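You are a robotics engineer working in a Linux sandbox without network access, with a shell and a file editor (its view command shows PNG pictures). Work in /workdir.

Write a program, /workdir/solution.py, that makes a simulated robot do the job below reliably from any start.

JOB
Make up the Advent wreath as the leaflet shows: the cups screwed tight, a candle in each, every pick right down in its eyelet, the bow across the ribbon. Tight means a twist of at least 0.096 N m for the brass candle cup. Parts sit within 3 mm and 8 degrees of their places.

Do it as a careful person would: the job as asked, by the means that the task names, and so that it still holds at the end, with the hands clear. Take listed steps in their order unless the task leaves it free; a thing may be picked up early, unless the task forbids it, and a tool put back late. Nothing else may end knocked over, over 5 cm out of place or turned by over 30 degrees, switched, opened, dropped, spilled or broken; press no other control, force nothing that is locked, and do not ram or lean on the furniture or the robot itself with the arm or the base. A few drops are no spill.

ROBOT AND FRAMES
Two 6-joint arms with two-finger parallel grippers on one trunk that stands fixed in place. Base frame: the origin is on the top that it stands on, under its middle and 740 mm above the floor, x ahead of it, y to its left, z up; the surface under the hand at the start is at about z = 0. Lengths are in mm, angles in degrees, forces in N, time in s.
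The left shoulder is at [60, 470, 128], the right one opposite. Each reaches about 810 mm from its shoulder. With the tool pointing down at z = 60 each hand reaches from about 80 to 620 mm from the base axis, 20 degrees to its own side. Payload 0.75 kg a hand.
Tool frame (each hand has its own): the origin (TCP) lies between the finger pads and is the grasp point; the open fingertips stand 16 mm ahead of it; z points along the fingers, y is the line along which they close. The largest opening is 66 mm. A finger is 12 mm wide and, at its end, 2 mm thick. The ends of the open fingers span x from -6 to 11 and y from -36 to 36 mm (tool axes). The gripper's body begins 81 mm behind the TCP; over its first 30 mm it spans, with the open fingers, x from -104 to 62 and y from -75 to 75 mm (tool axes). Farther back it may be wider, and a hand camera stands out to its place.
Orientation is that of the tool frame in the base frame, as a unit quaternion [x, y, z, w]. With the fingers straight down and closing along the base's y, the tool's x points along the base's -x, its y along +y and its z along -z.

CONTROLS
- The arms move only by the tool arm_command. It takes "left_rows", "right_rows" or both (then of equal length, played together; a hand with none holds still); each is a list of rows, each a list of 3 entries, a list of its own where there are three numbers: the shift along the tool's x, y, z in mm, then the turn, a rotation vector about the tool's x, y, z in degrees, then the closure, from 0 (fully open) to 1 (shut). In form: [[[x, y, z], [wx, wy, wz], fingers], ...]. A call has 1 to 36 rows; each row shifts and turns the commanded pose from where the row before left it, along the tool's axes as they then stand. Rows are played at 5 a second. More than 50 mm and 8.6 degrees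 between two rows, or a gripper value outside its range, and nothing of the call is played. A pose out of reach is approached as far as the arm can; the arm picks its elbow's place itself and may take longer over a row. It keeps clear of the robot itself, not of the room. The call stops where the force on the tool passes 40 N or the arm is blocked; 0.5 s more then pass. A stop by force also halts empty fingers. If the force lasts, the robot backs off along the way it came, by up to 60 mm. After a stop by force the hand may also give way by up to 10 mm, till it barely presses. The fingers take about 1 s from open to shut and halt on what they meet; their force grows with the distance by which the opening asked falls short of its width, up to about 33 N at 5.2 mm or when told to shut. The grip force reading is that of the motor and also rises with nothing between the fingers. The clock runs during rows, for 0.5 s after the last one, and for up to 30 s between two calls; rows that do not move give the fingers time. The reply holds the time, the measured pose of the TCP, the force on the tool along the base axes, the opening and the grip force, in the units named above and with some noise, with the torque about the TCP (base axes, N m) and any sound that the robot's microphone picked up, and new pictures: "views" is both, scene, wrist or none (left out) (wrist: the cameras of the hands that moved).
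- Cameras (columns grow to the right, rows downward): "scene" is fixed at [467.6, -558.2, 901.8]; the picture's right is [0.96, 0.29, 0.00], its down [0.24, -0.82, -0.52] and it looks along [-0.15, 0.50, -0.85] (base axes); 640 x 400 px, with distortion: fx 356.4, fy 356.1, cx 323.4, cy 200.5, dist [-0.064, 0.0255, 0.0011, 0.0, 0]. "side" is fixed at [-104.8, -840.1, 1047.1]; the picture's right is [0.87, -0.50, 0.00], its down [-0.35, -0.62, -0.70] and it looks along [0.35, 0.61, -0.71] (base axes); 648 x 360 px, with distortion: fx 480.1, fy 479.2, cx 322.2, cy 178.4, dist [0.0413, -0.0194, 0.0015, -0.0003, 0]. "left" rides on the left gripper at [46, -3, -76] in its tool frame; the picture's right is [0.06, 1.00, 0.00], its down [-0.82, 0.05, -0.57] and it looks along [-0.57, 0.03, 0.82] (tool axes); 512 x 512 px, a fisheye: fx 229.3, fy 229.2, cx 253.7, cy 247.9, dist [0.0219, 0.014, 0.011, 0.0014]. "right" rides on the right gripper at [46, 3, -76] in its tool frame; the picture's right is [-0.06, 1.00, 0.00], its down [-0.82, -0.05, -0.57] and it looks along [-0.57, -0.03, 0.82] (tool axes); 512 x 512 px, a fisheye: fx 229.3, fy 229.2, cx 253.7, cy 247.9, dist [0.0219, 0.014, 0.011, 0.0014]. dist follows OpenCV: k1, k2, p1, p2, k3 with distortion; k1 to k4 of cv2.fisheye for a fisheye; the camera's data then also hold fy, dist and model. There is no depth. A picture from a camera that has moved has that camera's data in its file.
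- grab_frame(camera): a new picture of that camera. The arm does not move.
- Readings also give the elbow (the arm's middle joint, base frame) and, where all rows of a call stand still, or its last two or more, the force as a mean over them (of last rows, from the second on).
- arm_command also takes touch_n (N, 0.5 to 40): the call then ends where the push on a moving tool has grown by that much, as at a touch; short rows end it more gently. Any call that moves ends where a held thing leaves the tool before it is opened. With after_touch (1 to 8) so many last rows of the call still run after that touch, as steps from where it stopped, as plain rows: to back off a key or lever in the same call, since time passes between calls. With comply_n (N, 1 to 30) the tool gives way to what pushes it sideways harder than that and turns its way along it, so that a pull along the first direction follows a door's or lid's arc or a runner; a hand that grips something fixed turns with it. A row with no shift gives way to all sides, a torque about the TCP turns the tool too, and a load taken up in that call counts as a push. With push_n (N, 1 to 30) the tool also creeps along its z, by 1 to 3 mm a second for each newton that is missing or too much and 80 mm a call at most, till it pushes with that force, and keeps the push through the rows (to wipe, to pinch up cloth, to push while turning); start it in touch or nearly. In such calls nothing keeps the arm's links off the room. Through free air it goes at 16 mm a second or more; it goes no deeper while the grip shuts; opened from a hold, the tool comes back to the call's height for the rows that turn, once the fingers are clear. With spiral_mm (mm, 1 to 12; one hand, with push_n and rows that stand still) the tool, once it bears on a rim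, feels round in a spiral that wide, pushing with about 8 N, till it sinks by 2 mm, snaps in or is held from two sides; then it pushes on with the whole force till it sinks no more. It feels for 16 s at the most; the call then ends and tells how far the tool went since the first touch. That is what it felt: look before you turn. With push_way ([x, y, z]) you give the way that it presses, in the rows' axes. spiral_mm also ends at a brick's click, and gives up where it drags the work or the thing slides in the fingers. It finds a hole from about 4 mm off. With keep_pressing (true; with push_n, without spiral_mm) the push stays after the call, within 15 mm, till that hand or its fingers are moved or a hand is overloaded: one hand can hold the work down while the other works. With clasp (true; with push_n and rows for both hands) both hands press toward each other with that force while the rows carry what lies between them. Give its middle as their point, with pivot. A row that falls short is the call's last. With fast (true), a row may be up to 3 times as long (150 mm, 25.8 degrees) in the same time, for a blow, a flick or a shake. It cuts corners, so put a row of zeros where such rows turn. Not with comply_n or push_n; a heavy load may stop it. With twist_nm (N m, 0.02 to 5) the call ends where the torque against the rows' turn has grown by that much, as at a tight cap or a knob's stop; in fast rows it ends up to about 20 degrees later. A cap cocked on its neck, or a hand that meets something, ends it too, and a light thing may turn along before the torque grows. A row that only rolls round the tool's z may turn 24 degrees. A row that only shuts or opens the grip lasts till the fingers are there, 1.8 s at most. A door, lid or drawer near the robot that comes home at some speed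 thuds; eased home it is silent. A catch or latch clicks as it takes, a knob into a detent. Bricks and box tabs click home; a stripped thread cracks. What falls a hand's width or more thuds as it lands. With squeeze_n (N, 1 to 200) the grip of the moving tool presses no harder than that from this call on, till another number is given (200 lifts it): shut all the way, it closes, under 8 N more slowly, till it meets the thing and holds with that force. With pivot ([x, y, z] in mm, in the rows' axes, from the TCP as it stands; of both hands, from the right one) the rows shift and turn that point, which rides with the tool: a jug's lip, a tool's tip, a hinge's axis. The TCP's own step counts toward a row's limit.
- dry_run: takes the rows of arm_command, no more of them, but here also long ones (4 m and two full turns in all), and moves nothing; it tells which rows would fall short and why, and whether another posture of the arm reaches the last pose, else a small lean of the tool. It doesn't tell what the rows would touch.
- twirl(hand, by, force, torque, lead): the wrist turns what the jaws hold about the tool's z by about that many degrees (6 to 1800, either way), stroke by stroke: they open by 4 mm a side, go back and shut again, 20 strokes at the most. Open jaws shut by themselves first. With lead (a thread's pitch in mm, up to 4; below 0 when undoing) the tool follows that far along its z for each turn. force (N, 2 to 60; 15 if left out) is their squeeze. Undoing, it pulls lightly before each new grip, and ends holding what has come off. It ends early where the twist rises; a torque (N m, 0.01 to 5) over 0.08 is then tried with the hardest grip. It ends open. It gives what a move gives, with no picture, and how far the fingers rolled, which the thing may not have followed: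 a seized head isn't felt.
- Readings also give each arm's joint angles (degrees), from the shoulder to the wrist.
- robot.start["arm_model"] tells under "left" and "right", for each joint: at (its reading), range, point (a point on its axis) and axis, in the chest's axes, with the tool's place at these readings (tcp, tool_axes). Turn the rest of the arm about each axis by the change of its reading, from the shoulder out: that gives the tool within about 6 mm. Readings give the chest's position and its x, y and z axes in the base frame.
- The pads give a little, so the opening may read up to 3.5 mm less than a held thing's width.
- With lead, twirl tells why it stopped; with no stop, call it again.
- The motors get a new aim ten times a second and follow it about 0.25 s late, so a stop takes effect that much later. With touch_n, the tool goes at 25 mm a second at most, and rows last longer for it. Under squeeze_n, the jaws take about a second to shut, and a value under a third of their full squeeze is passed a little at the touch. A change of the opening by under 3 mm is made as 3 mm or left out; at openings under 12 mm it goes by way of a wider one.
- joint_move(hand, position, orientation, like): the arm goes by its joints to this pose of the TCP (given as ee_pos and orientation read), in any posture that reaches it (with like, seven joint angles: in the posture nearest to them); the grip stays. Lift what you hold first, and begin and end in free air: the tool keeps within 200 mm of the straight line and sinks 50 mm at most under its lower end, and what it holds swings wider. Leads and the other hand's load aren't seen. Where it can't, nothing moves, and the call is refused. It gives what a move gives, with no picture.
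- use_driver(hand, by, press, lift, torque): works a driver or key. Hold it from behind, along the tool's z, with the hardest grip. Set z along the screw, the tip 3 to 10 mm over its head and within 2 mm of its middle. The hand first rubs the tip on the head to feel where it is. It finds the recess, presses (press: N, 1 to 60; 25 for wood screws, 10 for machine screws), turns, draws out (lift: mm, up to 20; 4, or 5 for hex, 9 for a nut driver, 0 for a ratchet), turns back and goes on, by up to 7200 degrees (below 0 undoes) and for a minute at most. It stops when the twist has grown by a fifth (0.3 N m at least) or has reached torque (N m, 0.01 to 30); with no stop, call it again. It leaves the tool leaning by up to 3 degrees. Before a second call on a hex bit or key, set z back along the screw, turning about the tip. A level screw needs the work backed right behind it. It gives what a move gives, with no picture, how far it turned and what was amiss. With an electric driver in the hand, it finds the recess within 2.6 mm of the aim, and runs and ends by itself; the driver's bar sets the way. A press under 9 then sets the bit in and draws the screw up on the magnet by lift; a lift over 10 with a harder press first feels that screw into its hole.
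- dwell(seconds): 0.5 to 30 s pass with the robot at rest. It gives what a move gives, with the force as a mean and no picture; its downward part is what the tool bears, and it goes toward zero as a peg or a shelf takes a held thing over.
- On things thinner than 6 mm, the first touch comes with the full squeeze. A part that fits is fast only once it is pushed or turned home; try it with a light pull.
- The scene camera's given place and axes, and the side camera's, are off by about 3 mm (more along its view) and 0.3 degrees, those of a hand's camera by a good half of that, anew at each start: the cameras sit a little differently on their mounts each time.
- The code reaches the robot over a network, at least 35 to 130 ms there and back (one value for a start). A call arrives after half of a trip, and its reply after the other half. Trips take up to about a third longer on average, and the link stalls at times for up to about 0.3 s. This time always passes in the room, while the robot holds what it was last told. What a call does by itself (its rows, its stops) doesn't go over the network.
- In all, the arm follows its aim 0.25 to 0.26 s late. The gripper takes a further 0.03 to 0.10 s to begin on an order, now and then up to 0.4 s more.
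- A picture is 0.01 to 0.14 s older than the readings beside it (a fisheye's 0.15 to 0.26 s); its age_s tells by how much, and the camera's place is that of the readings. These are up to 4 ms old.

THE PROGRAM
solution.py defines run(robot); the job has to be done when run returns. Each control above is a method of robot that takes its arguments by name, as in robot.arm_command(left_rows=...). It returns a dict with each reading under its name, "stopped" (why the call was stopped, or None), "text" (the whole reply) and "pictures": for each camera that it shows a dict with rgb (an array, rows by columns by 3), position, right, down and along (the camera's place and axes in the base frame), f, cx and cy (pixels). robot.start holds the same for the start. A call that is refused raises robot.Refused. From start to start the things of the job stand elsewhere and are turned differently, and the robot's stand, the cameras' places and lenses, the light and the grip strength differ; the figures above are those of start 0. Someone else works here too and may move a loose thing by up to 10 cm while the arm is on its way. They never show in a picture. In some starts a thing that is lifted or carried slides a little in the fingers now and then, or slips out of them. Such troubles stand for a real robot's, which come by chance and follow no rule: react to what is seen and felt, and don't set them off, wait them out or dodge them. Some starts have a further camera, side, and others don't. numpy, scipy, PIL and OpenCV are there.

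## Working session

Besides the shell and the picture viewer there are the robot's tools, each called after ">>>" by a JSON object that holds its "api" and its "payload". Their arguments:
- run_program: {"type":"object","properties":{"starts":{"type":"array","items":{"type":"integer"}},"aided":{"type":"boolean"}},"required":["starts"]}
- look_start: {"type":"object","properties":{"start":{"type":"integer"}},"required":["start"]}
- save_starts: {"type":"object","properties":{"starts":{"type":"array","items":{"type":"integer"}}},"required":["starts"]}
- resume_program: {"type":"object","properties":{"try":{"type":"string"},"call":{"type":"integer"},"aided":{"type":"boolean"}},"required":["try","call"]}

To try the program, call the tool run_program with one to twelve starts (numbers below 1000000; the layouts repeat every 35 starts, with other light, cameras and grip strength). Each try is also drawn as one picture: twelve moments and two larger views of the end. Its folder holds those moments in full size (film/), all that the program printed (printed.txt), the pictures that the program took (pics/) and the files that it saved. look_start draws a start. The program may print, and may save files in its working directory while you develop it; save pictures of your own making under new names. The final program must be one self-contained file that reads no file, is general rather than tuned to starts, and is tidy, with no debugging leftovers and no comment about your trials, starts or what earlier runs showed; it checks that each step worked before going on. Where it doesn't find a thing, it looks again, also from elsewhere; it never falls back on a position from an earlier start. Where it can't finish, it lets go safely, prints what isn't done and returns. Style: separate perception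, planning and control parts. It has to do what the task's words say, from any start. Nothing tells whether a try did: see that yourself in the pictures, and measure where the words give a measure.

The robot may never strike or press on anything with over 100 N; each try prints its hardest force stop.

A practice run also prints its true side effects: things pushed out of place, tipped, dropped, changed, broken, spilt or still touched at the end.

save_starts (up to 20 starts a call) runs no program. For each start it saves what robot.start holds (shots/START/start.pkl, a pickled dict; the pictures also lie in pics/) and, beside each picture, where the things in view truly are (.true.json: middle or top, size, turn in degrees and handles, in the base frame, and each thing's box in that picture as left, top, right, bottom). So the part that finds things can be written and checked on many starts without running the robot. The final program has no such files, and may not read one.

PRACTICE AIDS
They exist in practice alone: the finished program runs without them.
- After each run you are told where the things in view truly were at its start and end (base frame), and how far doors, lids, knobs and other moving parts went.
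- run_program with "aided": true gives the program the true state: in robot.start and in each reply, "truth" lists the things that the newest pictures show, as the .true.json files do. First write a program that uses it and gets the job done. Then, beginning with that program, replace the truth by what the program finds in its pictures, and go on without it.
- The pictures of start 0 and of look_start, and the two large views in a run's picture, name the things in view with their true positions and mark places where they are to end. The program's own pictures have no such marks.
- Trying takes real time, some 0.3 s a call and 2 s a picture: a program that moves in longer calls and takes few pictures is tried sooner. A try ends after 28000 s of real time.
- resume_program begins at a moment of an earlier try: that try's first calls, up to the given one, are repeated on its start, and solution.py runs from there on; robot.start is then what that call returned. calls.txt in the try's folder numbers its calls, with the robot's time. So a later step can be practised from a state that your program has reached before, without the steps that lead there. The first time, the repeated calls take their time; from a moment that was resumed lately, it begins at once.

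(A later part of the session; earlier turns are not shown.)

```bash
cd /workdir && ls && wc -l src/*.py && cat runs/015_start3/dev.txt | head -150
```

```text
__pycache__
a1.py
a2.py
a3.py
a4.py
a5.py
a6.py
build.py
cache
cal.pkl
data.py
dev.py
devhooks.py
e1.py
e2.py
e3.py
e4.py
e5.py
e6.py
e7.py
fv.py
kin.py
lib.py
lv.py
mont.py
ortho.py
pics
plot.py
pv.py
ringfit.py
runs
shots
solution.py
src
start0
t1.py
t10.py
t11.py
t12.py
t13.py
t14.py
t15.py
t16.py
t17.py
t18.py
t19.py
t2.py
t20.py
t21.py
t3.py
t4.py
t5.py
t6.py
t7.py
t8.py
t9.py
tab.py
up.py
v
   13 src/p00_head.py
  208 src/p10_geometry.py
   68 src/p20_model.py
  224 src/p30_view.py
  186 src/p40_parts.py
  280 src/p50_plan.py
  189 src/p60_control.py
  178 src/p70_cell.py
  109 src/p80_job.py
 1455 total
29 57 misfit 0.2899626260000197 [347.5 -20.    3.1]
58 90 survey red  [ 414. -209.   51.] T0 q0.82; red  [ 324. -291.   51.] T0 q0.82; cand [435. 339.  63.] T0 q0.83; cand [434. 279.  64.] T0 q0.80; cand [435. 221.  65.] T0 q0.79; bow [ 194. -300.   42.] T0 q0.83; cand [435. 160.  63.] T0 q0.75; cand [435. 339.  63.] T0 q0.83; cand [435. 219.  65.] T0 q0.74; cand [440. 275.  53.] T169 q0.60; cand [434. 161.  64.] T0 q0.77; cand [434. 279.  63.] T0 q0.77; cand [436. 283.  59.] T0 q0.66; cup [260. 195.  27.] T0 q0.81; cup [181. 317.  30.] T0 q0.80; cup [375. 300.  29.] T0 q0.85; cup [372. 190.  28.] T0 q0.75; gold [ 414. -370.   47.] T0 q0.72; gold [ 323. -211.   48.] T0 q0.71; pine [ 366. -341.   50.] T0 q0.70; pine [ 414. -288.   51.] T0 q0.65;
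58 90 ===== pine cone 6
66 139    examine pine cone [ 413.9 -288.2   52.3] T0 q0.71
66 139    examine pine cone [ 413.9 -288.2   52.3] T0 q0.71
66 139    examine pine cone [ 413.9 -288.2   52.3] T0 q0.71
66 139 grasp right cost 0.6 True -3.0 25.0
69 147    hover pine cone [ 417.8 -287.3   47.5] T2 q0.67
71 150    at [-0.3 -1.7 -0.2]
73 154    closed r [ 417.9 -287.2   51.3] F [-1.6 -1.9  2.3] op 26.3 22.2 
77 160    held moved [-4.3  0.4  1.5  0.2 -1.5  3.1] tip [12.9  1.3 39.5] q 0.78
77 160    held pine cone [-2.5  0.4  4.8] T156 q0.78
80 164    seat 6 [0, 3, 5, 6] [ 372.  -111.5   45. ] ring [347.5 -19.9   3.1]
82 167    poke (0, 0) before [0.1 1.4 6.2] after [-0.2  0.  -5.7] [-0.1 -0.4  1.3]
84 169    down 9.0 [ 0.9  0.8 -6.6] [-0.2  1.1  5.6]
85 170    down 12.0 [ 2.2  2.3 -6.6] [-1.5 -0.8  9.7]
86 172    down 15.0 [ 3.4  3.1 -6.9] [-2.1 -1.7 13.4]
87 174    down 18.0 [ 4.1  4.3 -6.4] [-2.  -0.8 11.6]
88 175    push 3 [ 4.1  4.5 -6.5] [-0.8 -0.3 15.7]
89 176    push 6 [ 4.1  4.5 -6.5] [ 0.1 -0.2 16.3]
90 177    push 10 [ 3.8  4.4 -6.6] [ 1.2  1.5 19.2]
91 178    push 15 [ -4.2  -5.1 -23. ] [ 0.8  0.2 13.6]
92 180    push 20 [ -5.4  -5.8 -23. ] [1.9 1.2 7.4]
97 184    done pine cone [394.8 -88.3  34.1] T5 q0.00
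97 184    TRUE pine cone pick [371.0, -183.0, 26.0] yaw 106.0 tilt 74 [0.0, 53.0] [([350.0, -16.0, 32.0], -89.0)]
98 185 ===== gold bauble 7
106 202    examine gold bauble [ 323.6 -210.4   49.2] T0 q0.79
106 202    examine gold bauble [ 323.6 -210.4   49.2] T0 q0.79
106 202    examine gold bauble [ 323.6 -210.4   49.2] T0 q0.79
106 202 grasp right cost 0.7 True 0.0 25.0
109 211    hover gold bauble [ 325.2 -210.1   47.5] T0 q0.77
111 214    at [-0.8 -2.  -0.8]
113 218    closed r [ 325.  -209.5   55.3] F [-1.  -1.8  0.2] op 27.8 23.2 
117 225    held moved [-3.   0.1  3.2  2.2 -0.9  0.9] tip [15.3 -0.9 43. ] q 0.83
117 225    held gold bauble [ 0.5  0.1 10.2] T156 q0.83
120 228    seat 7 [1, 7, 9, 10] [438.8 -44.   45.1] ring [347.2 -19.7   3.1]
122 232    poke (0, 0) before [-0.7  0.3  6.1] after [-0.7  1.7 -7. ] [1.2 0.7 0.9]
124 233    down 9.0 [ 0.2  2.4 -7.4] [0.5 0.6 6.6]
125 235    down 12.0 [ 0.6  2.7 -7.2] [0.9 0.1 7.8]
126 236    down 15.0 [ 1.2  3.7 -7.7] [-0.2 -0.9  8.2]
127 238    down 18.0 [ 2.5  4.9 -7.5] [ 0.9  0.1 10.7]
128 240    push 3 [ 2.4  4.9 -7.6] [ 2.2  0.2 11.6]
129 241    push 6 [ 2.2  4.8 -7.7] [ 1.5  1.2 14.6]
130 242    push 10 [ 1.6  4.6 -7.8] [ 2.4  2.2 17.3]
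131 243    push 15 [-0.7  2.5 -9.5] [ 1.1  1.2 20.7]
132 244    push 20 [-1.1  1.9 -9.9] [ 0.6  0.4 26.8]
137 249    done gold bauble [437.8 -54.5  42.1] T1 q0.63
137 249    TRUE gold bauble pick [432.0, -50.0, 55.0] yaw -47.0 tilt 70 [27.0, 84.0] [([350.0, -16.0, 32.0], -89.0)]
138 250 ===== red bauble 5
146 267    examine red bauble [ 413.2 -209.6   51.2] T0 q0.91
146 267    examine red bauble [ 413.2 -209.6   51.2] T0 q0.91
146 267    examine red bauble [ 413.2 -209.6   51.2] T0 q0.91
146 267 grasp right cost 0.5 True 0.0 25.0
149 277    hover red bauble [ 414.9 -209.1   49.3] T0 q0.90
151 280    at [ 0.5 -1.  -0.7]
153 284    closed r [ 413.2 -209.5   56. ] F [-1.7 -2.2  0.3] op 28.1 23.4 
157 290    held moved [-1.7  0.   0.5  2.  -7.6  0.9] tip [10.4 -1.1 41.5] q 0.88
157 290    held red bauble [-0.3  0.   7.2] T163 q0.88
160 294    seat 5 [0, 5] [ 323.4 -111.8   43.8] ring [348.5 -20.2   3.1]
162 297    poke (0, 0) before [-0.1 -0.1  5.9] after [ 0.1 -1.8 -6.2] [-0.4  0.1 -0.1]
164 298    down 9.0 [ 2.6  0.2 -6.7] [-0.8 -0.5  9.7]
165 300    down 12.0 [ 3.8  1.5 -6.6] [-1.2  0.1  8.5]
166 302    down 15.0 [ 4.9  2.7 -6.8] [-0.3 -0.7 11.7]
167 304    down 18.0 [ 6.1  4.1 -7.2] [-0.1  0.6 11.6]
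168 305    push 3 [ 6.   4.1 -7.3] [ 1.3  0.1 13.6]
169 306    push 6 [ 5.8  4.  -7.4] [ 1.4  1.3 16.5]
170 307    push 10 [ 5.6  3.9 -7.6] [ 2.   2.7 19. ]
171 308    push 15 [ 5.2  3.6 -7.8] [ 2.8  3.6 23.9]
172 309    push 20 [ 4.6  2.9 -7.8] [ 3.5  3.1 27.1]
177 314    done red bauble [342.  -91.9  38.3] T1 q-0.00
177 314    TRUE red bauble pick [325.0, 1.0, 23.0] yaw -56.0 tilt 70 [-1.0, 48.0] [([350.0, -16.0, 32.0], -89.0)]
178 315 ===== bow 4
186 333    examine bow [ 193.8 -301.    39.6] T0 q0.91
186 333    examine bow [ 193.8 -301.    39.6] T0 q0.91
186 333    examine bow [ 193.8 -301.    39.6] T0 q0.91
186 333 grasp right cost 0.2 True 1.0 0.0
189 340    hover bow [ 193.3 -301.2   40.2] T0 q0.94
191 343    at [ 0.1 -0.5 -0. ]
192 346    closed r [ 193.  -301.3   48.9] F [0.  0.3 4.7] op 14.0 22.2 
196 352    held moved [ 0.3 -0.   0.6 -1.1 -1.8  0. ] tip [-0.7  0.4 36.3] q 0.78
196 352    held bow [ 0.2 -0.   9.3] T178 q0.78
199 355    seat not found [0, 8]
199 355 EXC ack (most recent call last):
  File "solution.py", line 1507, in run
    try: job.insert(job.pick_up(kind,seat),seat)
         ~~~~~~~~~~^^^^^^^^^^^^^^^^^^^^^^^^^^^^^
  File "solution.py", line 1426, in insert
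    rim = cell.sight_seat(view, kind, seat)
  File "solution.py", line 1266, in sight_seat
    raise Trouble("the seat is not where it was")
<run_path>.Trouble: the seat is not where it was
```

```bash
cd /workdir && cat e7.py && cat devhooks.py && cat build.py
```

```text
def run(robot):
    job=Job(recorded(robot)); c=job.cell; cached_start(c,robot)
    for kind,seat in ((CONE,6),(GOLD_BAUBLE,7),(RED_BAUBLE,5),(BOW,4),(CUP,0)):
        log('=====',kind.name,seat)
        try: job.insert(job.pick_up(kind,seat),seat)
        except Exception as e:
            log('EXC',traceback.format_exc()[-400:]); return
import sys,pickle,time,os,traceback; sys.path.insert(0,'/workdir')
from dev import Rec
np.set_printoptions(precision=1,suppress=True,linewidth=250)
REC=[None]
def log(*a):
    r=REC[0]
    with open('dev.txt','a') as f: print('%d %.0f'%(r.n,r.last['time_s']) if r else '',*a,file=f)
def state(h,tag=''):
    log('  ',tag,h.name[0],h.pose[:3,3],'F',h.force,'op',h.opening,h.reply[h.name+'_grasp_force'],h.reply['stopped'] or '')
def keep(view):
    r=REC[0]; view.n=r.n; view.truth=getattr(r,'truth',None)
    with open('views.pkl','ab') as f: pickle.dump((r.n,view.pose,view.kin.errors,view.reading,view.opening),f)
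def show(view,part,tag,rim=None):
    kind,pose=part.kind,part.pose
    w=Window(view,pose[:3,3] if rim is None else (pose[:3,3]+rim)/2,kind.size+4,(kind.size+4)/120); im=w.cut(np.ascontiguousarray(view.rgb[...,::-1])); im=np.uint8(255*(np.clip(im,0,255)/255)**.7)
    im[w.seen<.5]=im[w.seen<.5]*.7+[40,0,0]
    d=w.draw(kind,pose)
    for k,col in((0,(255,255,0)),(1,(0,255,255))):
        for c in cv2.findContours(np.uint8(d[...,k]>.5),cv2.RETR_LIST,cv2.CHAIN_APPROX_NONE)[0]:
            c=c[::3,0]; im[c[:,1],c[:,0]]=col
    if rim is not None:
        c=(rim+np.array([level(a)*3.5 for a in np.arange(12)*np.pi/6])-w.eye)@w.rotation; c=np.int32(c[:,:2]*w.focal/c[:,2:]+w.cells/2).clip(0,w.cells-1); im[c[:,1],c[:,0]]=(255,0,255)
    cv2.putText(im,'%d %s'%(view.n,tag),(3,14),0,.5,(0,255,255),1)
    os.makedirs('fit',exist_ok=True); cv2.imwrite('fit/%04d_%s.png'%(view.n,tag),im)
    with open('fits.pkl','ab') as f: pickle.dump((view.n,tag,kind.name,pose,rim),f)
    if rim is None: log('  ',tag,kind.name,part.middle,'T%.0f q%.2f'%(part.tilt/DEG,part.quality))
def tr(cell,view,kind,p):
    T=view.truth or []
    ring=[t for t in T if t['name']=='fir ring']
    T=[t for t in T if kind.name in t['name'] and ('cup' in t['name'])==(kind is CUP)]
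    if T:
        t=min(T,key=lambda t:norm(np.array(t['centre'])[:2]-p[:2])); log('   TRUE',t['name'],t['centre'],'yaw',t['yaw'],'tilt',t['tilt'],t['foot_top_z'],[(r['centre'],r['yaw']) for r in ring])
def recorded(robot):
    REC[0]=Rec(robot); return REC[0]
def cached_start(cell,robot):
    """calibration and first survey, cached by start"""
    st=robot.start
    key='/workdir/cache/b%d_%d_%d.pkl'%(st['pictures']['left']['rgb'].astype(int).sum()//100000,st['left_ee_pos'][0],st['right_ee_pos'][1])
    if os.path.exists(key):
        cell.ring,cell.hands[0].kin.errors,cell.hands[1].kin.errors,ground,loose=pickle.load(open(key,'rb'))
        cell.room=Room(cell.ring,[h.kin.shoulder for h in cell.hands]); cell.room.ground=ground; cell.loose=[Part(KINDS[k],p,q) for k,p,q in loose]
        for h in cell.hands: h.renew_aim(); h.go([h.rest_posture])
    else:
        cell.calibrate(); cell.survey(cell.hands)
        pickle.dump((cell.ring,cell.hands[0].kin.errors,cell.hands[1].kin.errors,cell.room.ground,[(KINDS.index(p.kind),p.pose,p.quality) for p in cell.loose]),open(key,'wb'))
import glob,sys
def source(): return ''.join(open(f).read() for f in sorted(glob.glob('/workdir/src/p*.py')))
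if __name__=='__main__':
    s=source()
    if len(sys.argv)>1:   # experiment: library + dev hooks + experiment file
        s+='\n'+open('/workdir/devhooks.py').read()+'\n'+open(sys.argv[1]).read()
    open('/workdir/solution.py','w').write(s.rstrip()+'\n')
    compile(s,'solution.py','exec')
```

```bash
cd /workdir && cat src/p00_head.py src/p10_geometry.py src/p20_model.py
```

```text
"""Make up the Advent wreath: cups, pine cones, gold baubles, red baubles, bow, candles.

Lengths are in mm, angles in radians, poses are 4 x 4 matrices in the base frame.
"""
import copy
import itertools

import cv2
import numpy as np
from scipy.optimize import least_squares
from scipy.spatial.distance import cdist
from scipy.spatial.transform import Rotation

# ======================================================================================
# Geometry
# ======================================================================================

DEG = np.pi / 180
X, Y, UP = np.eye(3)


def unit(v):
    v = np.asarray(v, float)
    return v / np.maximum(np.linalg.norm(v, axis=-1, keepdims=True), 1e-9)


def cross(a, b):
    return np.array([a[1] * b[2] - a[2] * b[1], a[2] * b[0] - a[0] * b[2], a[0] * b[1] - a[1] * b[0]])


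def norm(v):
    return float(np.linalg.norm(v))


def wrap(angle):
    return (angle + np.pi) % (2 * np.pi) - np.pi


def between(a, b):
    """Angle between two directions."""
    return float(np.arccos(np.clip(unit(a) @ unit(b), -1, 1)))


def level(angle):
    """Horizontal direction of that bearing."""
    return np.array([np.cos(angle), np.sin(angle), 0.0])


def bearing(v):
    return float(np.arctan2(v[1], v[0]))


def turn(vector):
    """Rotation matrix of a rotation vector."""
    return cv2.Rodrigues(np.asarray(vector, float))[0]


def turn_vector(rotation):
    return Rotation.from_matrix(rotation).as_rotvec()


def swing(a, b):
    """Shortest rotation that takes direction a to direction b."""
    axis = cross(a, b)
    return turn(unit(axis if norm(axis) > 1e-9 else cross(a, (0.6, 0.64, 0.48))) * between(a, b))


def frame(position, rotation=None):
    pose = np.eye(4)
    pose[:3, 3] = position
    if rotation is not None:
        pose[:3, :3] = rotation
    return pose


def axes(z, x):
    """Rotation with that z axis and its x axis nearest to the given one."""
    z = unit(z)
    y = unit(cross(z, x))
    return np.column_stack([cross(y, z), y, z])


def inverse(pose):
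    return frame(-pose[:3, :3].T @ pose[:3, 3], pose[:3, :3].T)


def place(pose, points):
    return np.asarray(points, float) @ pose[:3, :3].T + pose[:3, 3]


def shifted(pose, shift):
    return frame(pose[:3, 3] + shift, pose[:3, :3])


def nudged(pose, step):
    """The pose shifted by step[:3] and turned about its own origin by step[3:], in base axes."""
    return frame(pose[:3, 3] + step[:3], turn(step[3:]) @ pose[:3, :3])


def difference(start, end):
    return np.r_[end[:3, 3] - start[:3, 3], turn_vector(end[:3, :3] @ start[:3, :3].T)]


class Lens:
    """Projection of a fisheye camera."""

    def __init__(self, picture):
        self.focal = np.array([picture["f"], picture["fy"]])
        self.centre = np.array([picture["cx"], picture["cy"]])
        self.k = np.array(picture["dist"], float)

    def _stretch(self, angle):
        a2 = angle * angle
        return 1 + a2 * (self.k[0] + a2 * (self.k[1] + a2 * (self.k[2] + a2 * self.k[3])))

    def pixels(self, points):
        radius = np.hypot(points[..., 0], points[..., 1]) + 1e-9
        angle = np.arctan2(radius, points[..., 2])
        return points[..., :2] * (angle * self._stretch(angle) / radius)[..., None] * self.focal + self.centre

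    def rays(self, pixels):
        flat = (np.asarray(pixels, float) - self.centre) / self.focal
        radius = np.linalg.norm(flat, axis=-1) + 1e-9
        angle = radius
        for _ in range(10):
            angle = radius / self._stretch(angle)
        return np.concatenate([flat * (np.sin(angle) / radius)[..., None], np.cos(angle)[..., None]], -1)


class Kinematics:
    """One arm's chain of six joints, with the errors of its encoders and of its camera's mount."""

    JOINTS = [0, 1, 3, 4, 5, 6]
    # Joint offsets, sag of four joints for each N m of weight, camera shift, camera turn.
    ERROR_SPREAD = np.r_[np.array([1.5, 1.5, 1.5, 3, 3, 3, 0.06, 0.15, 0.5, 0.5]) * DEG, [2.0] * 3, [0.2 * DEG] * 3]

    def __init__(self, start, name):
        model = start["arm_model"][name]
        chest = frame(start["chest position"])
        self.home = np.radians(model["at"])[self.JOINTS]
        self.limits = np.radians(model["range"])[self.JOINTS]
        self.points = place(chest, model["point"])[self.JOINTS]
        self.axes = unit(model["axis"])[self.JOINTS]
        self.tool = chest @ frame(model["tcp"], Rotation.from_matrix(np.transpose(model["tool_axes"])).as_matrix())
        self.shoulder = self.points[1]
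        picture = start["pictures"][name]
        view = np.column_stack([picture["right"], picture["down"], picture["along"]])
        self.nominal_mount = inverse(self.tool) @ frame(picture["position"], Rotation.from_matrix(view).as_matrix())
        self.lens = Lens(picture)
        self.errors = np.zeros(len(self.ERROR_SPREAD))

    def chain(self, q):
        """Tool pose, joint axes and joint points at the joint angles q."""
        rotation, shift = np.eye(3), np.zeros(3)
        joint_axes, joint_points = np.empty((6, 3)), np.empty((6, 3))
        for j, angle in enumerate(q - self.home):
            joint_axes[j], joint_points[j] = rotation @ self.axes[j], rotation @ self.points[j] + shift
            rotation = rotation @ turn(self.axes[j] * angle)
            shift = joint_points[j] - rotation @ self.points[j]
        return frame(shift, rotation) @ self.tool, joint_axes, joint_points

    def forward(self, q):
        return self.chain(q)[0]

    def jacobian(self, q):
        tool, joint_axes, joint_points = self.chain(q)
        return np.vstack([np.cross(joint_axes, tool[:3, 3] - joint_points).T, joint_axes.T])

    def weight_torques(self, q):
        tool, joint_axes, points = self.chain(q)
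        hand = 0.55 * points[4] + 0.45 * tool[:3, 3] - 15 * tool[:3, 0]
        links = ((1, 0.8, (points[1] + points[2]) / 2), (3, 0.7, (points[2] + points[4]) / 2), (5, 0.75, hand))
        torques = np.zeros(6)
        for last, mass, centre in links:
            lever = centre - points[:last + 1]
            axis = joint_axes[:last + 1]
            torques[:last + 1] -= 9.81e-3 * mass * (axis[:, 0] * lever[:, 1] - axis[:, 1] * lever[:, 0])
        return torques

    def joint_errors(self, torques, errors=None):
        errors = self.errors if errors is None else errors
        return errors[:6] + np.r_[0, errors[6:10], 0] * torques

    def mount(self, errors=None):
        errors = self.errors if errors is None else errors
        return nudged(self.nominal_mount, errors[10:16])

    def solve(self, pose, near=None):
        """Joint angles, elbow up, that give the pose; None if it is out of reach or range."""
        upper, fore = self.points[2] - self.shoulder, self.points[4] - self.points[2]
        reach = place(pose @ inverse(self.tool), self.points[4]) - self.shoulder
        a, b, d = norm(upper), norm(fore), norm(reach)
        if not abs(a - b) + 1 < d < a + b - 1:
            return None
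        outward = level(bearing(upper + fore))
        rise = np.arctan2(reach[2], np.hypot(*reach[:2]))
        lift = [rise + np.arccos((a * a + d * d - b * b) / (2 * a * d)) - np.arctan2(upper[2], upper @ outward),
                rise - np.arccos((b * b + d * d - a * a) / (2 * b * d)) - np.arctan2(fore[2], fore @ outward)]
        raising = np.sign(self.axes[1:3] @ cross(outward, UP))
        arm = np.array([wrap(bearing(reach) - bearing(outward)) * np.sign(self.axes[0, 2]),
                        lift[0] * raising[0], (lift[1] - lift[0]) * raising[1]])
        carried = turn(self.axes[0] * arm[0]) @ turn(self.axes[1] * arm[1]) @ turn(self.axes[2] * arm[2])
        roll, pitch, spin = self.axes[3:]
        bend = np.arctan2(cross(roll, spin) @ pitch, roll @ spin)
        basis = np.column_stack([roll, pitch, cross(roll, pitch)])
        m = basis.T @ carried.T @ pose[:3, :3] @ self.tool[:3, :3].T @ turn(pitch * bend) @ basis
        side = 1 if m[2, 0] < 0 else -1  # of the wrist's two postures, the one with less roll in the forearm
        if near is not None and abs(near[4]) > 15 * DEG and abs(m[1, 0]) > 0.25:
            side = np.sign(bend * near[4])
        wrist = np.array([np.arctan2(side * m[1, 0], -side * m[2, 0]), side * np.arccos(np.clip(m[0, 0], -1, 1)) - bend,
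                          np.arctan2(side * m[0, 1], side * m[0, 2])])
        q = wrap(self.home + np.r_[arm, wrist])
        if near is not None:
            q = near + wrap(q - near)
        return q if np.all((q > self.limits[:, 0]) & (q < self.limits[:, 1])) else None

    def margin(self, q):
        """Smallest distance of a joint from its limits, from a straight elbow or from a straight wrist."""
        return min(np.min(q - self.limits[:, 0]), np.min(self.limits[:, 1] - q), q[2] - 22 * DEG, abs(q[4]) - 12 * DEG)



# ======================================================================================
# What the leaflet and the parts look like
# ======================================================================================

MAT_Z = 12.0
RACK_Z = 32.0
RING_Z = 45.0
RING_RADIUS = 95.0
# Bearings from the ribbon: four discs with a stud each, then seven eyelets.
SEAT_ANGLES = np.array([45, 135, 225, 315, 0, 75, 105, 165, 195, 255, 285]) * DEG
SEAT_RADII = np.array([14.5] * 4 + [8.3] * 7)


def seat_points(ring):
    """The seats' middles for a ring given as x, y and the ribbon's bearing."""
    angles = SEAT_ANGLES + ring[2]
    return np.column_stack([ring[0] + RING_RADIUS * np.cos(angles), ring[1] + RING_RADIUS * np.sin(angles),
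                            np.full(len(angles), RING_Z)])


def lathe(*profile):
    """Corners of a round body, from pairs of radius and height."""
    return np.array([radius * level(k * np.pi / 12) + z * UP for radius, z in profile for k in range(24)])


def box(x, y, z):
    return np.array(list(itertools.product(x, y, z)), float)


def bow_loops():
    """The strips of the bow's two loops."""
    course = [(5, 3.5, 25.5), (17, 8, 21), (26, 11.5, 18.5), (32, 12.7, 21), (34, 13, 27)]
    course += [(x, y, 54 - z) for x, y, z in course[-2::-1]]
    return [np.array([(side * x, edge * y, z) for x, y, z in pair for edge in (1, -1)], float)
            for pair in itertools.pairwise(course) for side in (1, -1)]


class Kind:
    """A kind of part as convex pieces. Its origin is the middle of its body, its z axis points up."""

    def __init__(self, name, colour, middle, body, stem=(), round_body=True):
        self.name, self.colour, self.round = name, colour, round_body
        self.tip = np.array([0.0, 0.0, -middle])
        pieces = [*body, *stem]
        self.corners = np.concatenate(pieces) + self.tip
        ends = np.cumsum([0] + [len(piece) for piece in pieces])
        self.pieces = [(slice(a, b), k < len(body)) for k, (a, b) in enumerate(itertools.pairwise(ends))]
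        self.has_stem = len(stem) > 0
        self.size = float(np.linalg.norm(self.corners, axis=1).max())


STEM = [lathe((2.4, 0), (3, 1), (3, 19))]
BALL = lathe(*[(15.05 * np.sin(a), 36 - 15.05 * np.cos(a)) for a in np.arange(0.5, 12) * np.pi / 12])
CAP = lathe((5.5, 18), (5.5, 22))
CUP = Kind("cup", "gold", 16, [lathe((12, 0), (12, 2.5), (7, 3.5)), lathe((7, 3), (7, 8)), lathe((8, 8), (21, 12), (21, 13.3)),
                               lathe((12.7, 11), (12.7, 30)), lathe((12.7, 29), (14, 31), (14, 32))])
CONE = Kind("pine cone", "brown", 38, [lathe((6, 18), (13, 25), (15, 33), (14, 42), (9.5, 53), (3, 61))], STEM)
GOLD_BAUBLE = Kind("gold bauble", "gold", 36, [BALL, CAP], STEM)
RED_BAUBLE = Kind("red bauble", "red", 36, [BALL], STEM)
BOW = Kind("bow", "red", 27, [np.r_[box((-6, 6), (-5, 5), (18, 36)), box((-6, 6), (-7.5, 7.5), (20.5, 33.5))], *bow_loops()],
           STEM, round_body=False)
CANDLE = Kind("candle", "red", 50, [lathe((11, 0), (11, 88), (3, 96))])
KINDS = [CUP, CONE, GOLD_BAUBLE, RED_BAUBLE, BOW, CANDLE]

# A finger and its foot as convex bodies in the tool frame, with y counted from half the opening.
FINGER = [np.array([(8.2, 0, 16), (8.2, 2.4, 16), (-2, 0, 16), (-24, 6, -58), (22, 19, -42)]),
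          np.array([(27, 5, -47), (28, 27, -47), (30, 28, -64), (24, 32, -70), (-24, 6, -58), (-24, 30, -75)])]
```

```bash
cd /workdir && cat src/p30_view.py src/p40_parts.py
```

```text
# ======================================================================================
# Perception: pictures
# ======================================================================================

def ramp(values, middle, width):
    return np.clip((values - middle) / width, -1, 1)


def blur(image, sigma):
    return cv2.GaussianBlur(image, (0, 0), sigma)


class View:
    """A hand camera's picture with the arm's state at that moment."""

    def __init__(self, kin, picture, reading, opening, balance):
        self.kin, self.reading, self.opening = kin, reading, opening
        self.torques = kin.weight_torques(reading)
        self.rgb = blur(picture["rgb"].astype(np.float32), 0.7) * balance
        logs = np.log(self.rgb + 8)
        self.warmth, self.yellowness = logs[..., 0] - logs[..., 1], logs[..., 1] - logs[..., 2]
        self.maps = {}
        self.update()

    def camera(self, errors=None):
        return self.kin.forward(self.reading + self.kin.joint_errors(self.torques, errors)) @ self.kin.mount(errors)

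    def update(self):
        """Take up the arm's latest calibration."""
        self.pose = self.camera()
        self.seen = np.zeros(self.warmth.shape, np.float32)
        cv2.circle(self.seen, np.int32(self.kin.lens.centre), 250, 1, -1)
        self.seen[410:] = 0
        self.hide_fingers(self.pose @ inverse(self.kin.mount()), self.opening)
        self.maps = {}

    def in_tool_frame(self):
        view = copy.copy(self)
        view.pose = self.kin.mount()
        return view

    def hide_fingers(self, tool, opening):
        for body, side in itertools.product(FINGER, (1, -1)):
            points = np.concatenate([np.linspace(a, b, 4) for a, b in itertools.combinations(body, 2)])
            hull = cv2.convexHull(np.int32(np.round(self.project(place(tool, (points + Y * opening / 2) * (1, side, 1))))))
            cv2.fillConvexPoly(self.seen, hull, 0)
            cv2.polylines(self.seen, [hull], True, 0, 5)

    def project(self, points, pose=None):
        pose = self.pose if pose is None else pose
        return self.kin.lens.pixels((np.asarray(points) - pose[:3, 3]) @ pose[:3, :3])

    def rays(self, pixels):
        return self.kin.lens.rays(pixels) @ self.pose[:3, :3].T

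    def on_plane(self, pixels, z):
        rays = self.rays(pixels)
        return self.pose[:3, 3] + rays * ((z - self.pose[2, 3]) / np.minimum(rays[..., 2:], -1e-3))

    def evidence(self, surface):
        """For each pixel, from -1 to 1, how much it looks like that surface; 0 where hidden."""
        if surface not in self.maps:
            self.maps[surface] = np.float32(self._likeness(surface) * self.seen)
        return self.maps[surface]

    def _likeness(self, surface):
        warmth, yellowness = self.warmth, self.yellowness
        if surface == "fitting":
            return ramp(warmth, -0.08, 0.14)
        if surface == "fir":
            return ramp(-warmth, 0.12, 0.1)
        if surface == "mat":
            return np.minimum(ramp(-warmth, 0.01, 0.03), ramp(-yellowness, 0.02, 0.03))
        if surface == "table":
            return np.minimum.reduce([ramp(warmth, 0.04, 0.03), ramp(-warmth, -0.22, 0.03), ramp(-yellowness, -0.2, 0.03)])
        if surface == "wood":
            wood = np.minimum.reduce([ramp(yellowness, 0.19, 0.03), ramp(-yellowness, -0.6, 0.05), ramp(warmth, 0.03, 0.03)])
            return np.maximum(wood, np.minimum(ramp(warmth, 0.2, 0.03), 0))
        if surface == "stem":
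            return np.minimum.reduce([ramp(-warmth, 0.14, 0.06), ramp(-1.3 * warmth - yellowness, -0.05, 0.1),
                                      ramp(yellowness, 0.02, 0.05)])
        if surface == "red":
            score = ramp(warmth - 1.5 * np.maximum(yellowness, -0.03), 0.28, 0.14)
            score = np.maximum(score, np.minimum(ramp(self.rgb[..., 0], 200, 25), ramp(-yellowness, -0.03, 0.03)).clip(-1, 0))
        elif surface == "gold":
            score = np.minimum(ramp(yellowness, 0.58, 0.12), ramp(warmth, 0.0, 0.06))
        else:
            warmth, hue = blur(warmth, 1), blur(warmth - yellowness, 1)
            brown = np.minimum.reduce([ramp(warmth, 0.17, 0.05), ramp(hue, -0.04, 0.04), ramp(-hue, -0.2, 0.06)])
            return cv2.morphologyEx(brown, cv2.MORPH_OPEN, np.ones((5, 5)))
        return cv2.morphologyEx(score, cv2.MORPH_CLOSE, np.ones((3, 3)))

    def sample(self, image, pixels):
        pixels = pixels.astype(np.float32)
        return cv2.remap(image, pixels[..., 0], pixels[..., 1], cv2.INTER_LINEAR)

    def from_above(self, image, middle, cells, size, z):
        """The image laid onto a level plane: a grid of x (rows) by y (columns) round the middle."""
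        steps = np.arange(-cells, cells + 1) * size
        x, y = np.meshgrid(middle[0] + steps, middle[1] + steps, indexing="ij")
        return self.sample(image, self.project(np.stack([x, y, np.full_like(x, z)], -1)))


def white_balance(rgb):
    """Gains that give the blue-grey work mat its usual colour."""
    pixels = blur(rgb.astype(np.float32), 2)[::3, ::3].reshape(-1, 3)
    pixels = pixels[(pixels.min(1) > 60) & (pixels.max(1) < 1.35 * pixels.min(1))]
    blueness = pixels[:, 2] / pixels[:, 0]
    mat = np.median(pixels[blueness > np.percentile(blueness, 95) - 0.06], axis=0)
    return (np.array([0.93, 1.0, 1.08]) * mat[1] / mat).astype(np.float32)


# ======================================================================================
# Perception: the ring
# ======================================================================================

def band_kernel(inside, outside, size):
    """Filter that answers 1 where a band of radii is positive and the bands round it are negative."""
    cells = int(outside[-1][1] / size) + 1
    radius = np.hypot(*np.mgrid[-cells:cells + 1, -cells:cells + 1]) * size
    within = (radius >= inside[0]) & (radius < inside[1])
    around = sum((radius >= a) & (radius < b) for a, b in outside)
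    return (within / within.sum() - around / around.sum()).astype(np.float32) / 2


def find_ring_middle(views):
    """Rough middle of the green ring, or None."""
    middle, cells, size = (350.0, 0.0), 110, 4.0
    green = sum(view.from_above(view.evidence("fir"), middle, cells, size, 40) for view in views) / len(views)
    answer = cv2.filter2D(green, -1, band_kernel((72, 120), ((0, 45), (145, 165)), size), borderType=cv2.BORDER_CONSTANT)
    best = np.unravel_index(answer.argmax(), answer.shape)
    return np.array(middle) + (np.array(best) - cells) * size if answer.max() > 0.15 else None


def match_ring(view, ring, seats, slack, turns, scales=(1.0,)):
    """Best match of the free seats and the ribbon near a guess: score, ring and scale."""
    size = 1.5
    reach, cells = int(slack / size), int((slack + 122 * max(scales)) / size) + 2
    fittings = view.from_above(view.evidence("fitting"), ring, cells, size, RING_Z)
    answers = []
    for radius in (14, 8):
        answer = np.maximum(cv2.filter2D(fittings, -1, band_kernel((0, radius), ((radius + 1, radius + 5),), size)), 0) ** 2
        answers.append(blur(cv2.dilate(answer, np.ones((3, 3))), 1.2))
    red = 0.4 * cv2.blur(np.maximum(view.from_above(view.evidence("red"), ring, cells, size, RING_Z), 0), (7, 7))
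    marks = [(answers[int(k >= 4)], RING_RADIUS, SEAT_ANGLES[k]) for k in seats] + [(red, r, 0.0) for r in (80, 110)]
    best = (-1.0, ring, 1.0)
    for angle, scale in itertools.product(ring[2] + np.asarray(turns), scales):
        total = 0
        for answer, radius, offset in marks:
            i, j = np.round(cells + scale * radius * level(angle + offset)[:2] / size).astype(int)
            total = total + answer[i - reach:i + reach + 1, j - reach:j + reach + 1]
        if total.max() > best[0]:
            shift = (np.array(np.unravel_index(total.argmax(), total.shape)) - reach) * size
            best = (float(total.max()), np.r_[ring[:2] + shift, angle], scale)
    return best


def measure_seat(view, fittings, point, radius):
    """Pixel of the middle of a round fitting that lies within some mm of the point, or None."""
    spokes = np.array([level(a) for a in np.arange(32) * np.pi / 16])
    radii = radius + np.arange(-4, 4.01, 0.25)
    design = np.column_stack([spokes[:, :2], np.ones(32)])
    point = np.array(point)
    for _ in range(3):
        pixels = view.project(point + spokes[:, None] * radii[None, :, None])
        profiles = view.sample(fittings, pixels)
        sums = np.cumsum(profiles, axis=1)
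        last = np.minimum(sums.argmax(1), len(radii) - 2)
        good = (2 * sums.max(1) - sums[:, -1] > 8) & (last > 1) & (last < len(radii) - 3) & (profiles != 0).all(1)
        if good.sum() < 10:
            return None
        before, after = profiles[np.arange(32), last], profiles[np.arange(32), last + 1]
        edges = radii[last] + 0.25 * np.clip(before / np.maximum(before - after, 1e-3), 0, 1) - radius
        weights = good.astype(float)
        for _ in range(6):
            fit = np.linalg.solve((design.T * weights) @ design + np.diag([0.01, 0.01, 0.5]), (design.T * weights) @ edges)
            weights = good / (1 + ((edges - design @ fit) / 0.4) ** 2)
        point[:2] += fit[:2]
    return view.project(point) if weights.sum() > 15 and abs(fit[2]) < 2 else None


def measure_seats(view, ring, seats, scale=1.0):
    """Pixels of those seats that are seen clearly near the guess."""
    fittings, found = view.evidence("fitting"), {}
    points = seat_points(ring)
    points[:, :2] = ring[:2] + scale * (points[:, :2] - ring[:2])
    for k in seats:
        pixel = measure_seat(view, fittings, points[k], SEAT_RADII[k] * scale)
        if pixel is not None:
            found[k] = pixel
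    return found


def calibrate(sightings, ring):
    """Fit the arms' errors and the ring's place to sightings of its seats; returns the ring and the misfit."""
    kins = list({id(view.kin): view.kin for view, _ in sightings}.values())
    count = len(Kinematics.ERROR_SPREAD)

    def misfit(values):
        points = seat_points(values[:3] * (1, 1, DEG))
        errors = {id(kin): values[3 + i * count:3 + (i + 1) * count] * kin.ERROR_SPREAD for i, kin in enumerate(kins)}
        gaps = [view.project(points[list(found)], view.camera(errors[id(view.kin)])) - list(found.values())
                for view, found in sightings]
        return np.r_[np.concatenate(gaps).ravel() / 1.2, values[3:]]

    guess = np.concatenate([ring / (1, 1, DEG)] + [kin.errors / kin.ERROR_SPREAD for kin in kins])
    fit = least_squares(misfit, guess, loss="soft_l1", max_nfev=25, ftol=1e-4, diff_step=None)
    for i, kin in enumerate(kins):
        kin.errors = fit.x[3 + i * count:3 + (i + 1) * count] * kin.ERROR_SPREAD
    for view, _ in sightings:
        view.update()
    return fit.x[:3] * (1, 1, DEG), 1.2 * float(np.sqrt(np.mean(fit.fun[:-count * len(kins)] ** 2)))




def fit_ring(view, found, ring):
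    """The ring's place and its height above the calibrated one, from the seats that one view shows."""
    def misfit(values):
        points = seat_points(ring + values[:3] * (1, 1, DEG)) + UP * values[3]
        return np.r_[(view.project(points[list(found)]) - list(found.values())).ravel() / 0.5, values / (8, 8, 2, 1.5)]

    values = least_squares(misfit, np.zeros(4), loss="soft_l1").x
    return ring + values[:3] * (1, 1, DEG), values[3]

# ======================================================================================
# Perception: the parts
# ======================================================================================

class Window:
    """A square cut-out of a view, as a pinhole camera aimed at a part would see it."""

    FINE = 3

    def __init__(self, view, centre, half, cell):
        self.view, self.cell, self.cells = view, cell, 2 * int(half / cell)
        self.eye = view.pose[:3, 3]
        self.rotation = axes(centre - self.eye, view.pose[:3, 0])
        self.focal = norm(centre - self.eye) / cell
        steps = (np.arange(2 * self.cells) - self.cells + 0.5) / 2
        u, v = np.meshgrid(steps, steps)
        self.pixels = view.project(self.eye + np.stack([u, v, np.full_like(u, self.focal)], -1) @ self.rotation.T)
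        self.seen = self.cut(view.seen)

    def cut(self, image):
        return cv2.resize(self.view.sample(image, self.pixels), (self.cells, self.cells), interpolation=cv2.INTER_AREA)

    def draw(self, kind, pose, floor=-np.inf):
        """Coverage of each cell by the part's body and by its stem. What is below the floor is sunk in."""
        corners = place(pose, kind.corners)
        corners[:, 2] = np.maximum(corners[:, 2], floor)
        corners = (corners - self.eye) @ self.rotation
        flat = (corners[:, :2] * (self.focal / corners[:, 2:]) + self.cells / 2) * self.FINE - 0.5
        flat = np.int32(flat * 16 + 0.5)
        canvas = np.zeros((self.cells * self.FINE, self.cells * self.FINE, 2), np.uint8)
        stem_in_front = pose[:3, 2] @ self.rotation[:, 2] > 0
        for piece, is_body in kind.pieces if stem_in_front else kind.pieces[::-1]:
            cv2.fillConvexPoly(canvas, cv2.convexHull(flat[piece]), (255, 0) if is_body else (0, 255), cv2.LINE_8, 4)
        return np.float32(cv2.resize(canvas, (self.cells, self.cells), interpolation=cv2.INTER_AREA)) / 255


class Outline:
    """Compares a kind's outline with its colours in some views, and fits its pose to them."""

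    def __init__(self, kind, views, centre, cell, slack=12.0):
        self.kind, self.cell = kind, cell
        self.windows = [Window(view, centre, kind.size + slack, cell) for view in views]
        self.targets, self.weights = [], []
        for window in self.windows:
            evidence = np.dstack([window.cut(window.view.evidence(surface)) for surface in (kind.colour, "stem")])
            target = (evidence / np.maximum(window.seen, 0.1)[..., None] + 1) / 2
            fir = blur(np.maximum(window.cut(window.view.evidence("fir")), 0), 7 / cell)
            stem = (0.4 + 0.6 * target[..., 1]) * np.clip(3 - 5 * fir, 0, 1) * kind.has_stem
            self.targets.append(blur(target, 0.8))
            self.weights.append(np.dstack([np.ones_like(stem), stem]) * (window.seen > 0.9)[..., None] * cell)
        self.target, self.weight = (np.concatenate([a.ravel() for a in arrays]) for arrays in (self.targets, self.weights))

    def coverage(self, pose, floor):
        return np.concatenate([blur(window.draw(self.kind, pose, floor), 0.8).ravel() for window in self.windows])

    def gain(self, pose, floor=-np.inf):
        """Area in mm2 that the part explains at this pose, less the area that it covers wrongly."""
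        coverage = self.coverage(pose, floor)
        return float(self.weight ** 2 @ (coverage * (2 * self.target - coverage)))

    def fit(self, pose, prior, spread, floor=-np.inf, rounds=8):
        """Pose that fits best, near the prior within that spread (mm and radians, along the base's axes)."""
        probes = np.diag([0.7 * self.cell] * 3 + [0.7 * self.cell / 20] * 3)
        stiffness = 3.0 * len(self.windows) / np.asarray(spread) ** 2
        for _ in range(rounds):
            coverage = self.coverage(pose, floor)
            slopes = np.array([(self.coverage(nudged(pose, probe), floor) - coverage) * self.weight / probe.sum() for probe in probes])
            step = np.linalg.solve(slopes @ slopes.T + np.diag(stiffness),
                                   slopes @ ((self.target - coverage) * self.weight) + stiffness * difference(pose, prior))
            length = np.abs(step / probes.sum(0)).max()
            pose = nudged(pose, step * min(1.3, 4 / max(length, 1e-9)))
            if length < 0.1:
                break
        return pose

    def quality(self, pose, floor=-np.inf):
        """From -1 to 1: how well the body's colour fills its outline and ends there."""
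        inside, around = np.zeros(2), np.zeros(2)
        reach = np.ones((2 * int(2.5 / self.cell + 0.5) + 1,) * 2)
        for window, target, weight in zip(self.windows, self.targets, self.weights):
            body = window.draw(self.kind, pose, floor)[..., 0]
            near = cv2.dilate(body, reach)
            for total, zone in ((inside, body), (around, cv2.dilate(near, reach) - near)):
                total += (zone * weight[..., 0] * target[..., 0]).sum(), (zone * weight[..., 0]).sum()
        return float(inside[0] / (inside[1] + 20) - around[0] / (around[1] + 20))


class Part:
    """A part that has been seen."""

    def __init__(self, kind, pose, quality=1.0):
        self.kind, self.pose, self.quality = kind, pose, quality

    @property
    def middle(self):
        return self.pose[:3, 3]

    @property
    def tip(self):
        return place(self.pose, self.kind.tip)

    @property
    def tilt(self):
        return between(self.pose[:3, 2], UP)


UPRIGHT = np.r_[20, 20, 20, np.array([0.3, 0.3, 60]) * DEG]
ANY_WAY = np.r_[20, 20, 20, np.array([40, 40, 40]) * DEG]


def views_of(views, point, most):
    """The nearest views that show the point and what is round it."""
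    around = point + 12 * np.r_[np.eye(3), -np.eye(3)]
    showing = [view for view in views if view.sample(view.seen, view.project(around)[None]).mean() > 0.6]
    return sorted(showing, key=lambda view: norm(view.pose[:3, 3] - point))[:most]


def recognise(kind, views, point, lying):
    """The best fit of that kind near the point, standing or else lying: the area explained and the part."""
    outline = Outline(kind, views, point, 2.0, slack=18)
    spins = [0.0] if kind.round else np.arange(6) * np.pi / 6
    floor, spread, tries = (-np.inf, ANY_WAY, 6) if lying else (RACK_Z if kind is CANDLE else -np.inf, UPRIGHT, 1)
    if lying:
        tilts = [turn(level(k * 2 * np.pi / count) * tilt * DEG)
                 for tilt, count in ((0, 1), (35, 6), (65, 10), (100, 12), (140, 6), (180, 1)) for k in range(count)]
        guesses = [frame(point, tilt @ turn(UP * spin)) for tilt in tilts for spin in spins]
    else:
        guesses = [frame(point + UP * lift, turn(UP * spin)) for spin in spins for lift in (-12, 0, 12)]
    guesses.sort(key=lambda guess: -outline.gain(guess, floor))
    fits = [outline.fit(guess, guess, spread, floor, rounds=10) for guess in guesses[:tries]]
    pose = max(fits, key=lambda fit: outline.gain(fit, floor))
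    return outline.gain(pose, floor) / len(views), Part(kind, pose, outline.quality(pose, floor))


def coloured_spots(views, colour, middle, reach):
    """Points near the middle where all views agree on that colour, the clearest first."""
    size, cells, heights = 4.0, int(reach / 4.0), (12, 24, 36, 48, 62)
    layers = []
    for z in heights:
        both = [view.from_above(np.dstack([view.evidence(colour), view.seen]), middle, cells, size, z) for view in views]
        evidence, seen = np.moveaxis(sum(both), -1, 0)
        layers.append(evidence / (seen + 0.3) * (seen > 1.5))
    filled = blur(np.dstack(layers), 1.3)
    best = filled.max(2)
    spots = []
    while best.max() > 0.15:
        i, j = np.unravel_index(best.argmax(), best.shape)
        column = np.maximum(filled[i, j] - 0.7 * best[i, j], 0)
        spots.append(np.r_[middle[:2] + (np.array([i, j]) - cells) * size, column @ heights / column.sum()])
        cv2.circle(best, (int(j), int(i)), 5, 0, -1)
    return spots


def measure(kind, views, guess, spread, floor=-np.inf):
    """The part near a guess of its pose, fitted coarsely and then finely."""
    pose = guess
    for cell, slack in ((2.0, 16), (0.7, 4)):
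        outline = Outline(kind, views, pose[:3, 3], cell, slack)
        pose = outline.fit(pose, guess, spread, floor)
    return Part(kind, pose, outline.quality(pose, floor))


def measure_held(view, held):
    """The part between the fingers, in the tool frame."""
    views, kind = [view.in_tool_frame()], held.kind
    spread = np.r_[4, 0.7, 4, np.array([6, 15, 6]) * DEG]
    outline = Outline(kind, views, held.middle, 1.2, 10)
    guesses = [nudged(held.pose, np.r_[0, 0, 0, Y * angle * DEG]) for angle in (0, -12, 12, -28, 28)]
    fits = [outline.fit(guess, held.pose, spread) for guess in guesses]
    pose = max(fits, key=lambda fit: outline.gain(fit) - 3 * norm(difference(fit, held.pose) / spread) ** 2)
    outline = Outline(kind, views, pose[:3, 3], 0.5, 3)
    pose = outline.fit(pose, held.pose, spread)
    return Part(kind, pose, outline.quality(pose))


def identify(views, point, colour):
    """The likeliest part of that colour near the point, or None."""
    best = (0.0, None)
    for lying in (False, True):
        for kind in [kind for kind in KINDS if kind.colour == colour]:
            gain, part = recognise(kind, views, point, lying)
            lowest = place(part.pose, kind.corners)[:, 2].min()
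            if part.quality > 0.45 and -9 < lowest < (25 if kind is CANDLE and not lying else 55):
                best = max(best, (gain * (0.95 if lying else 1) - 12 * lying, part), key=lambda option: option[0])
    return best[1]
```

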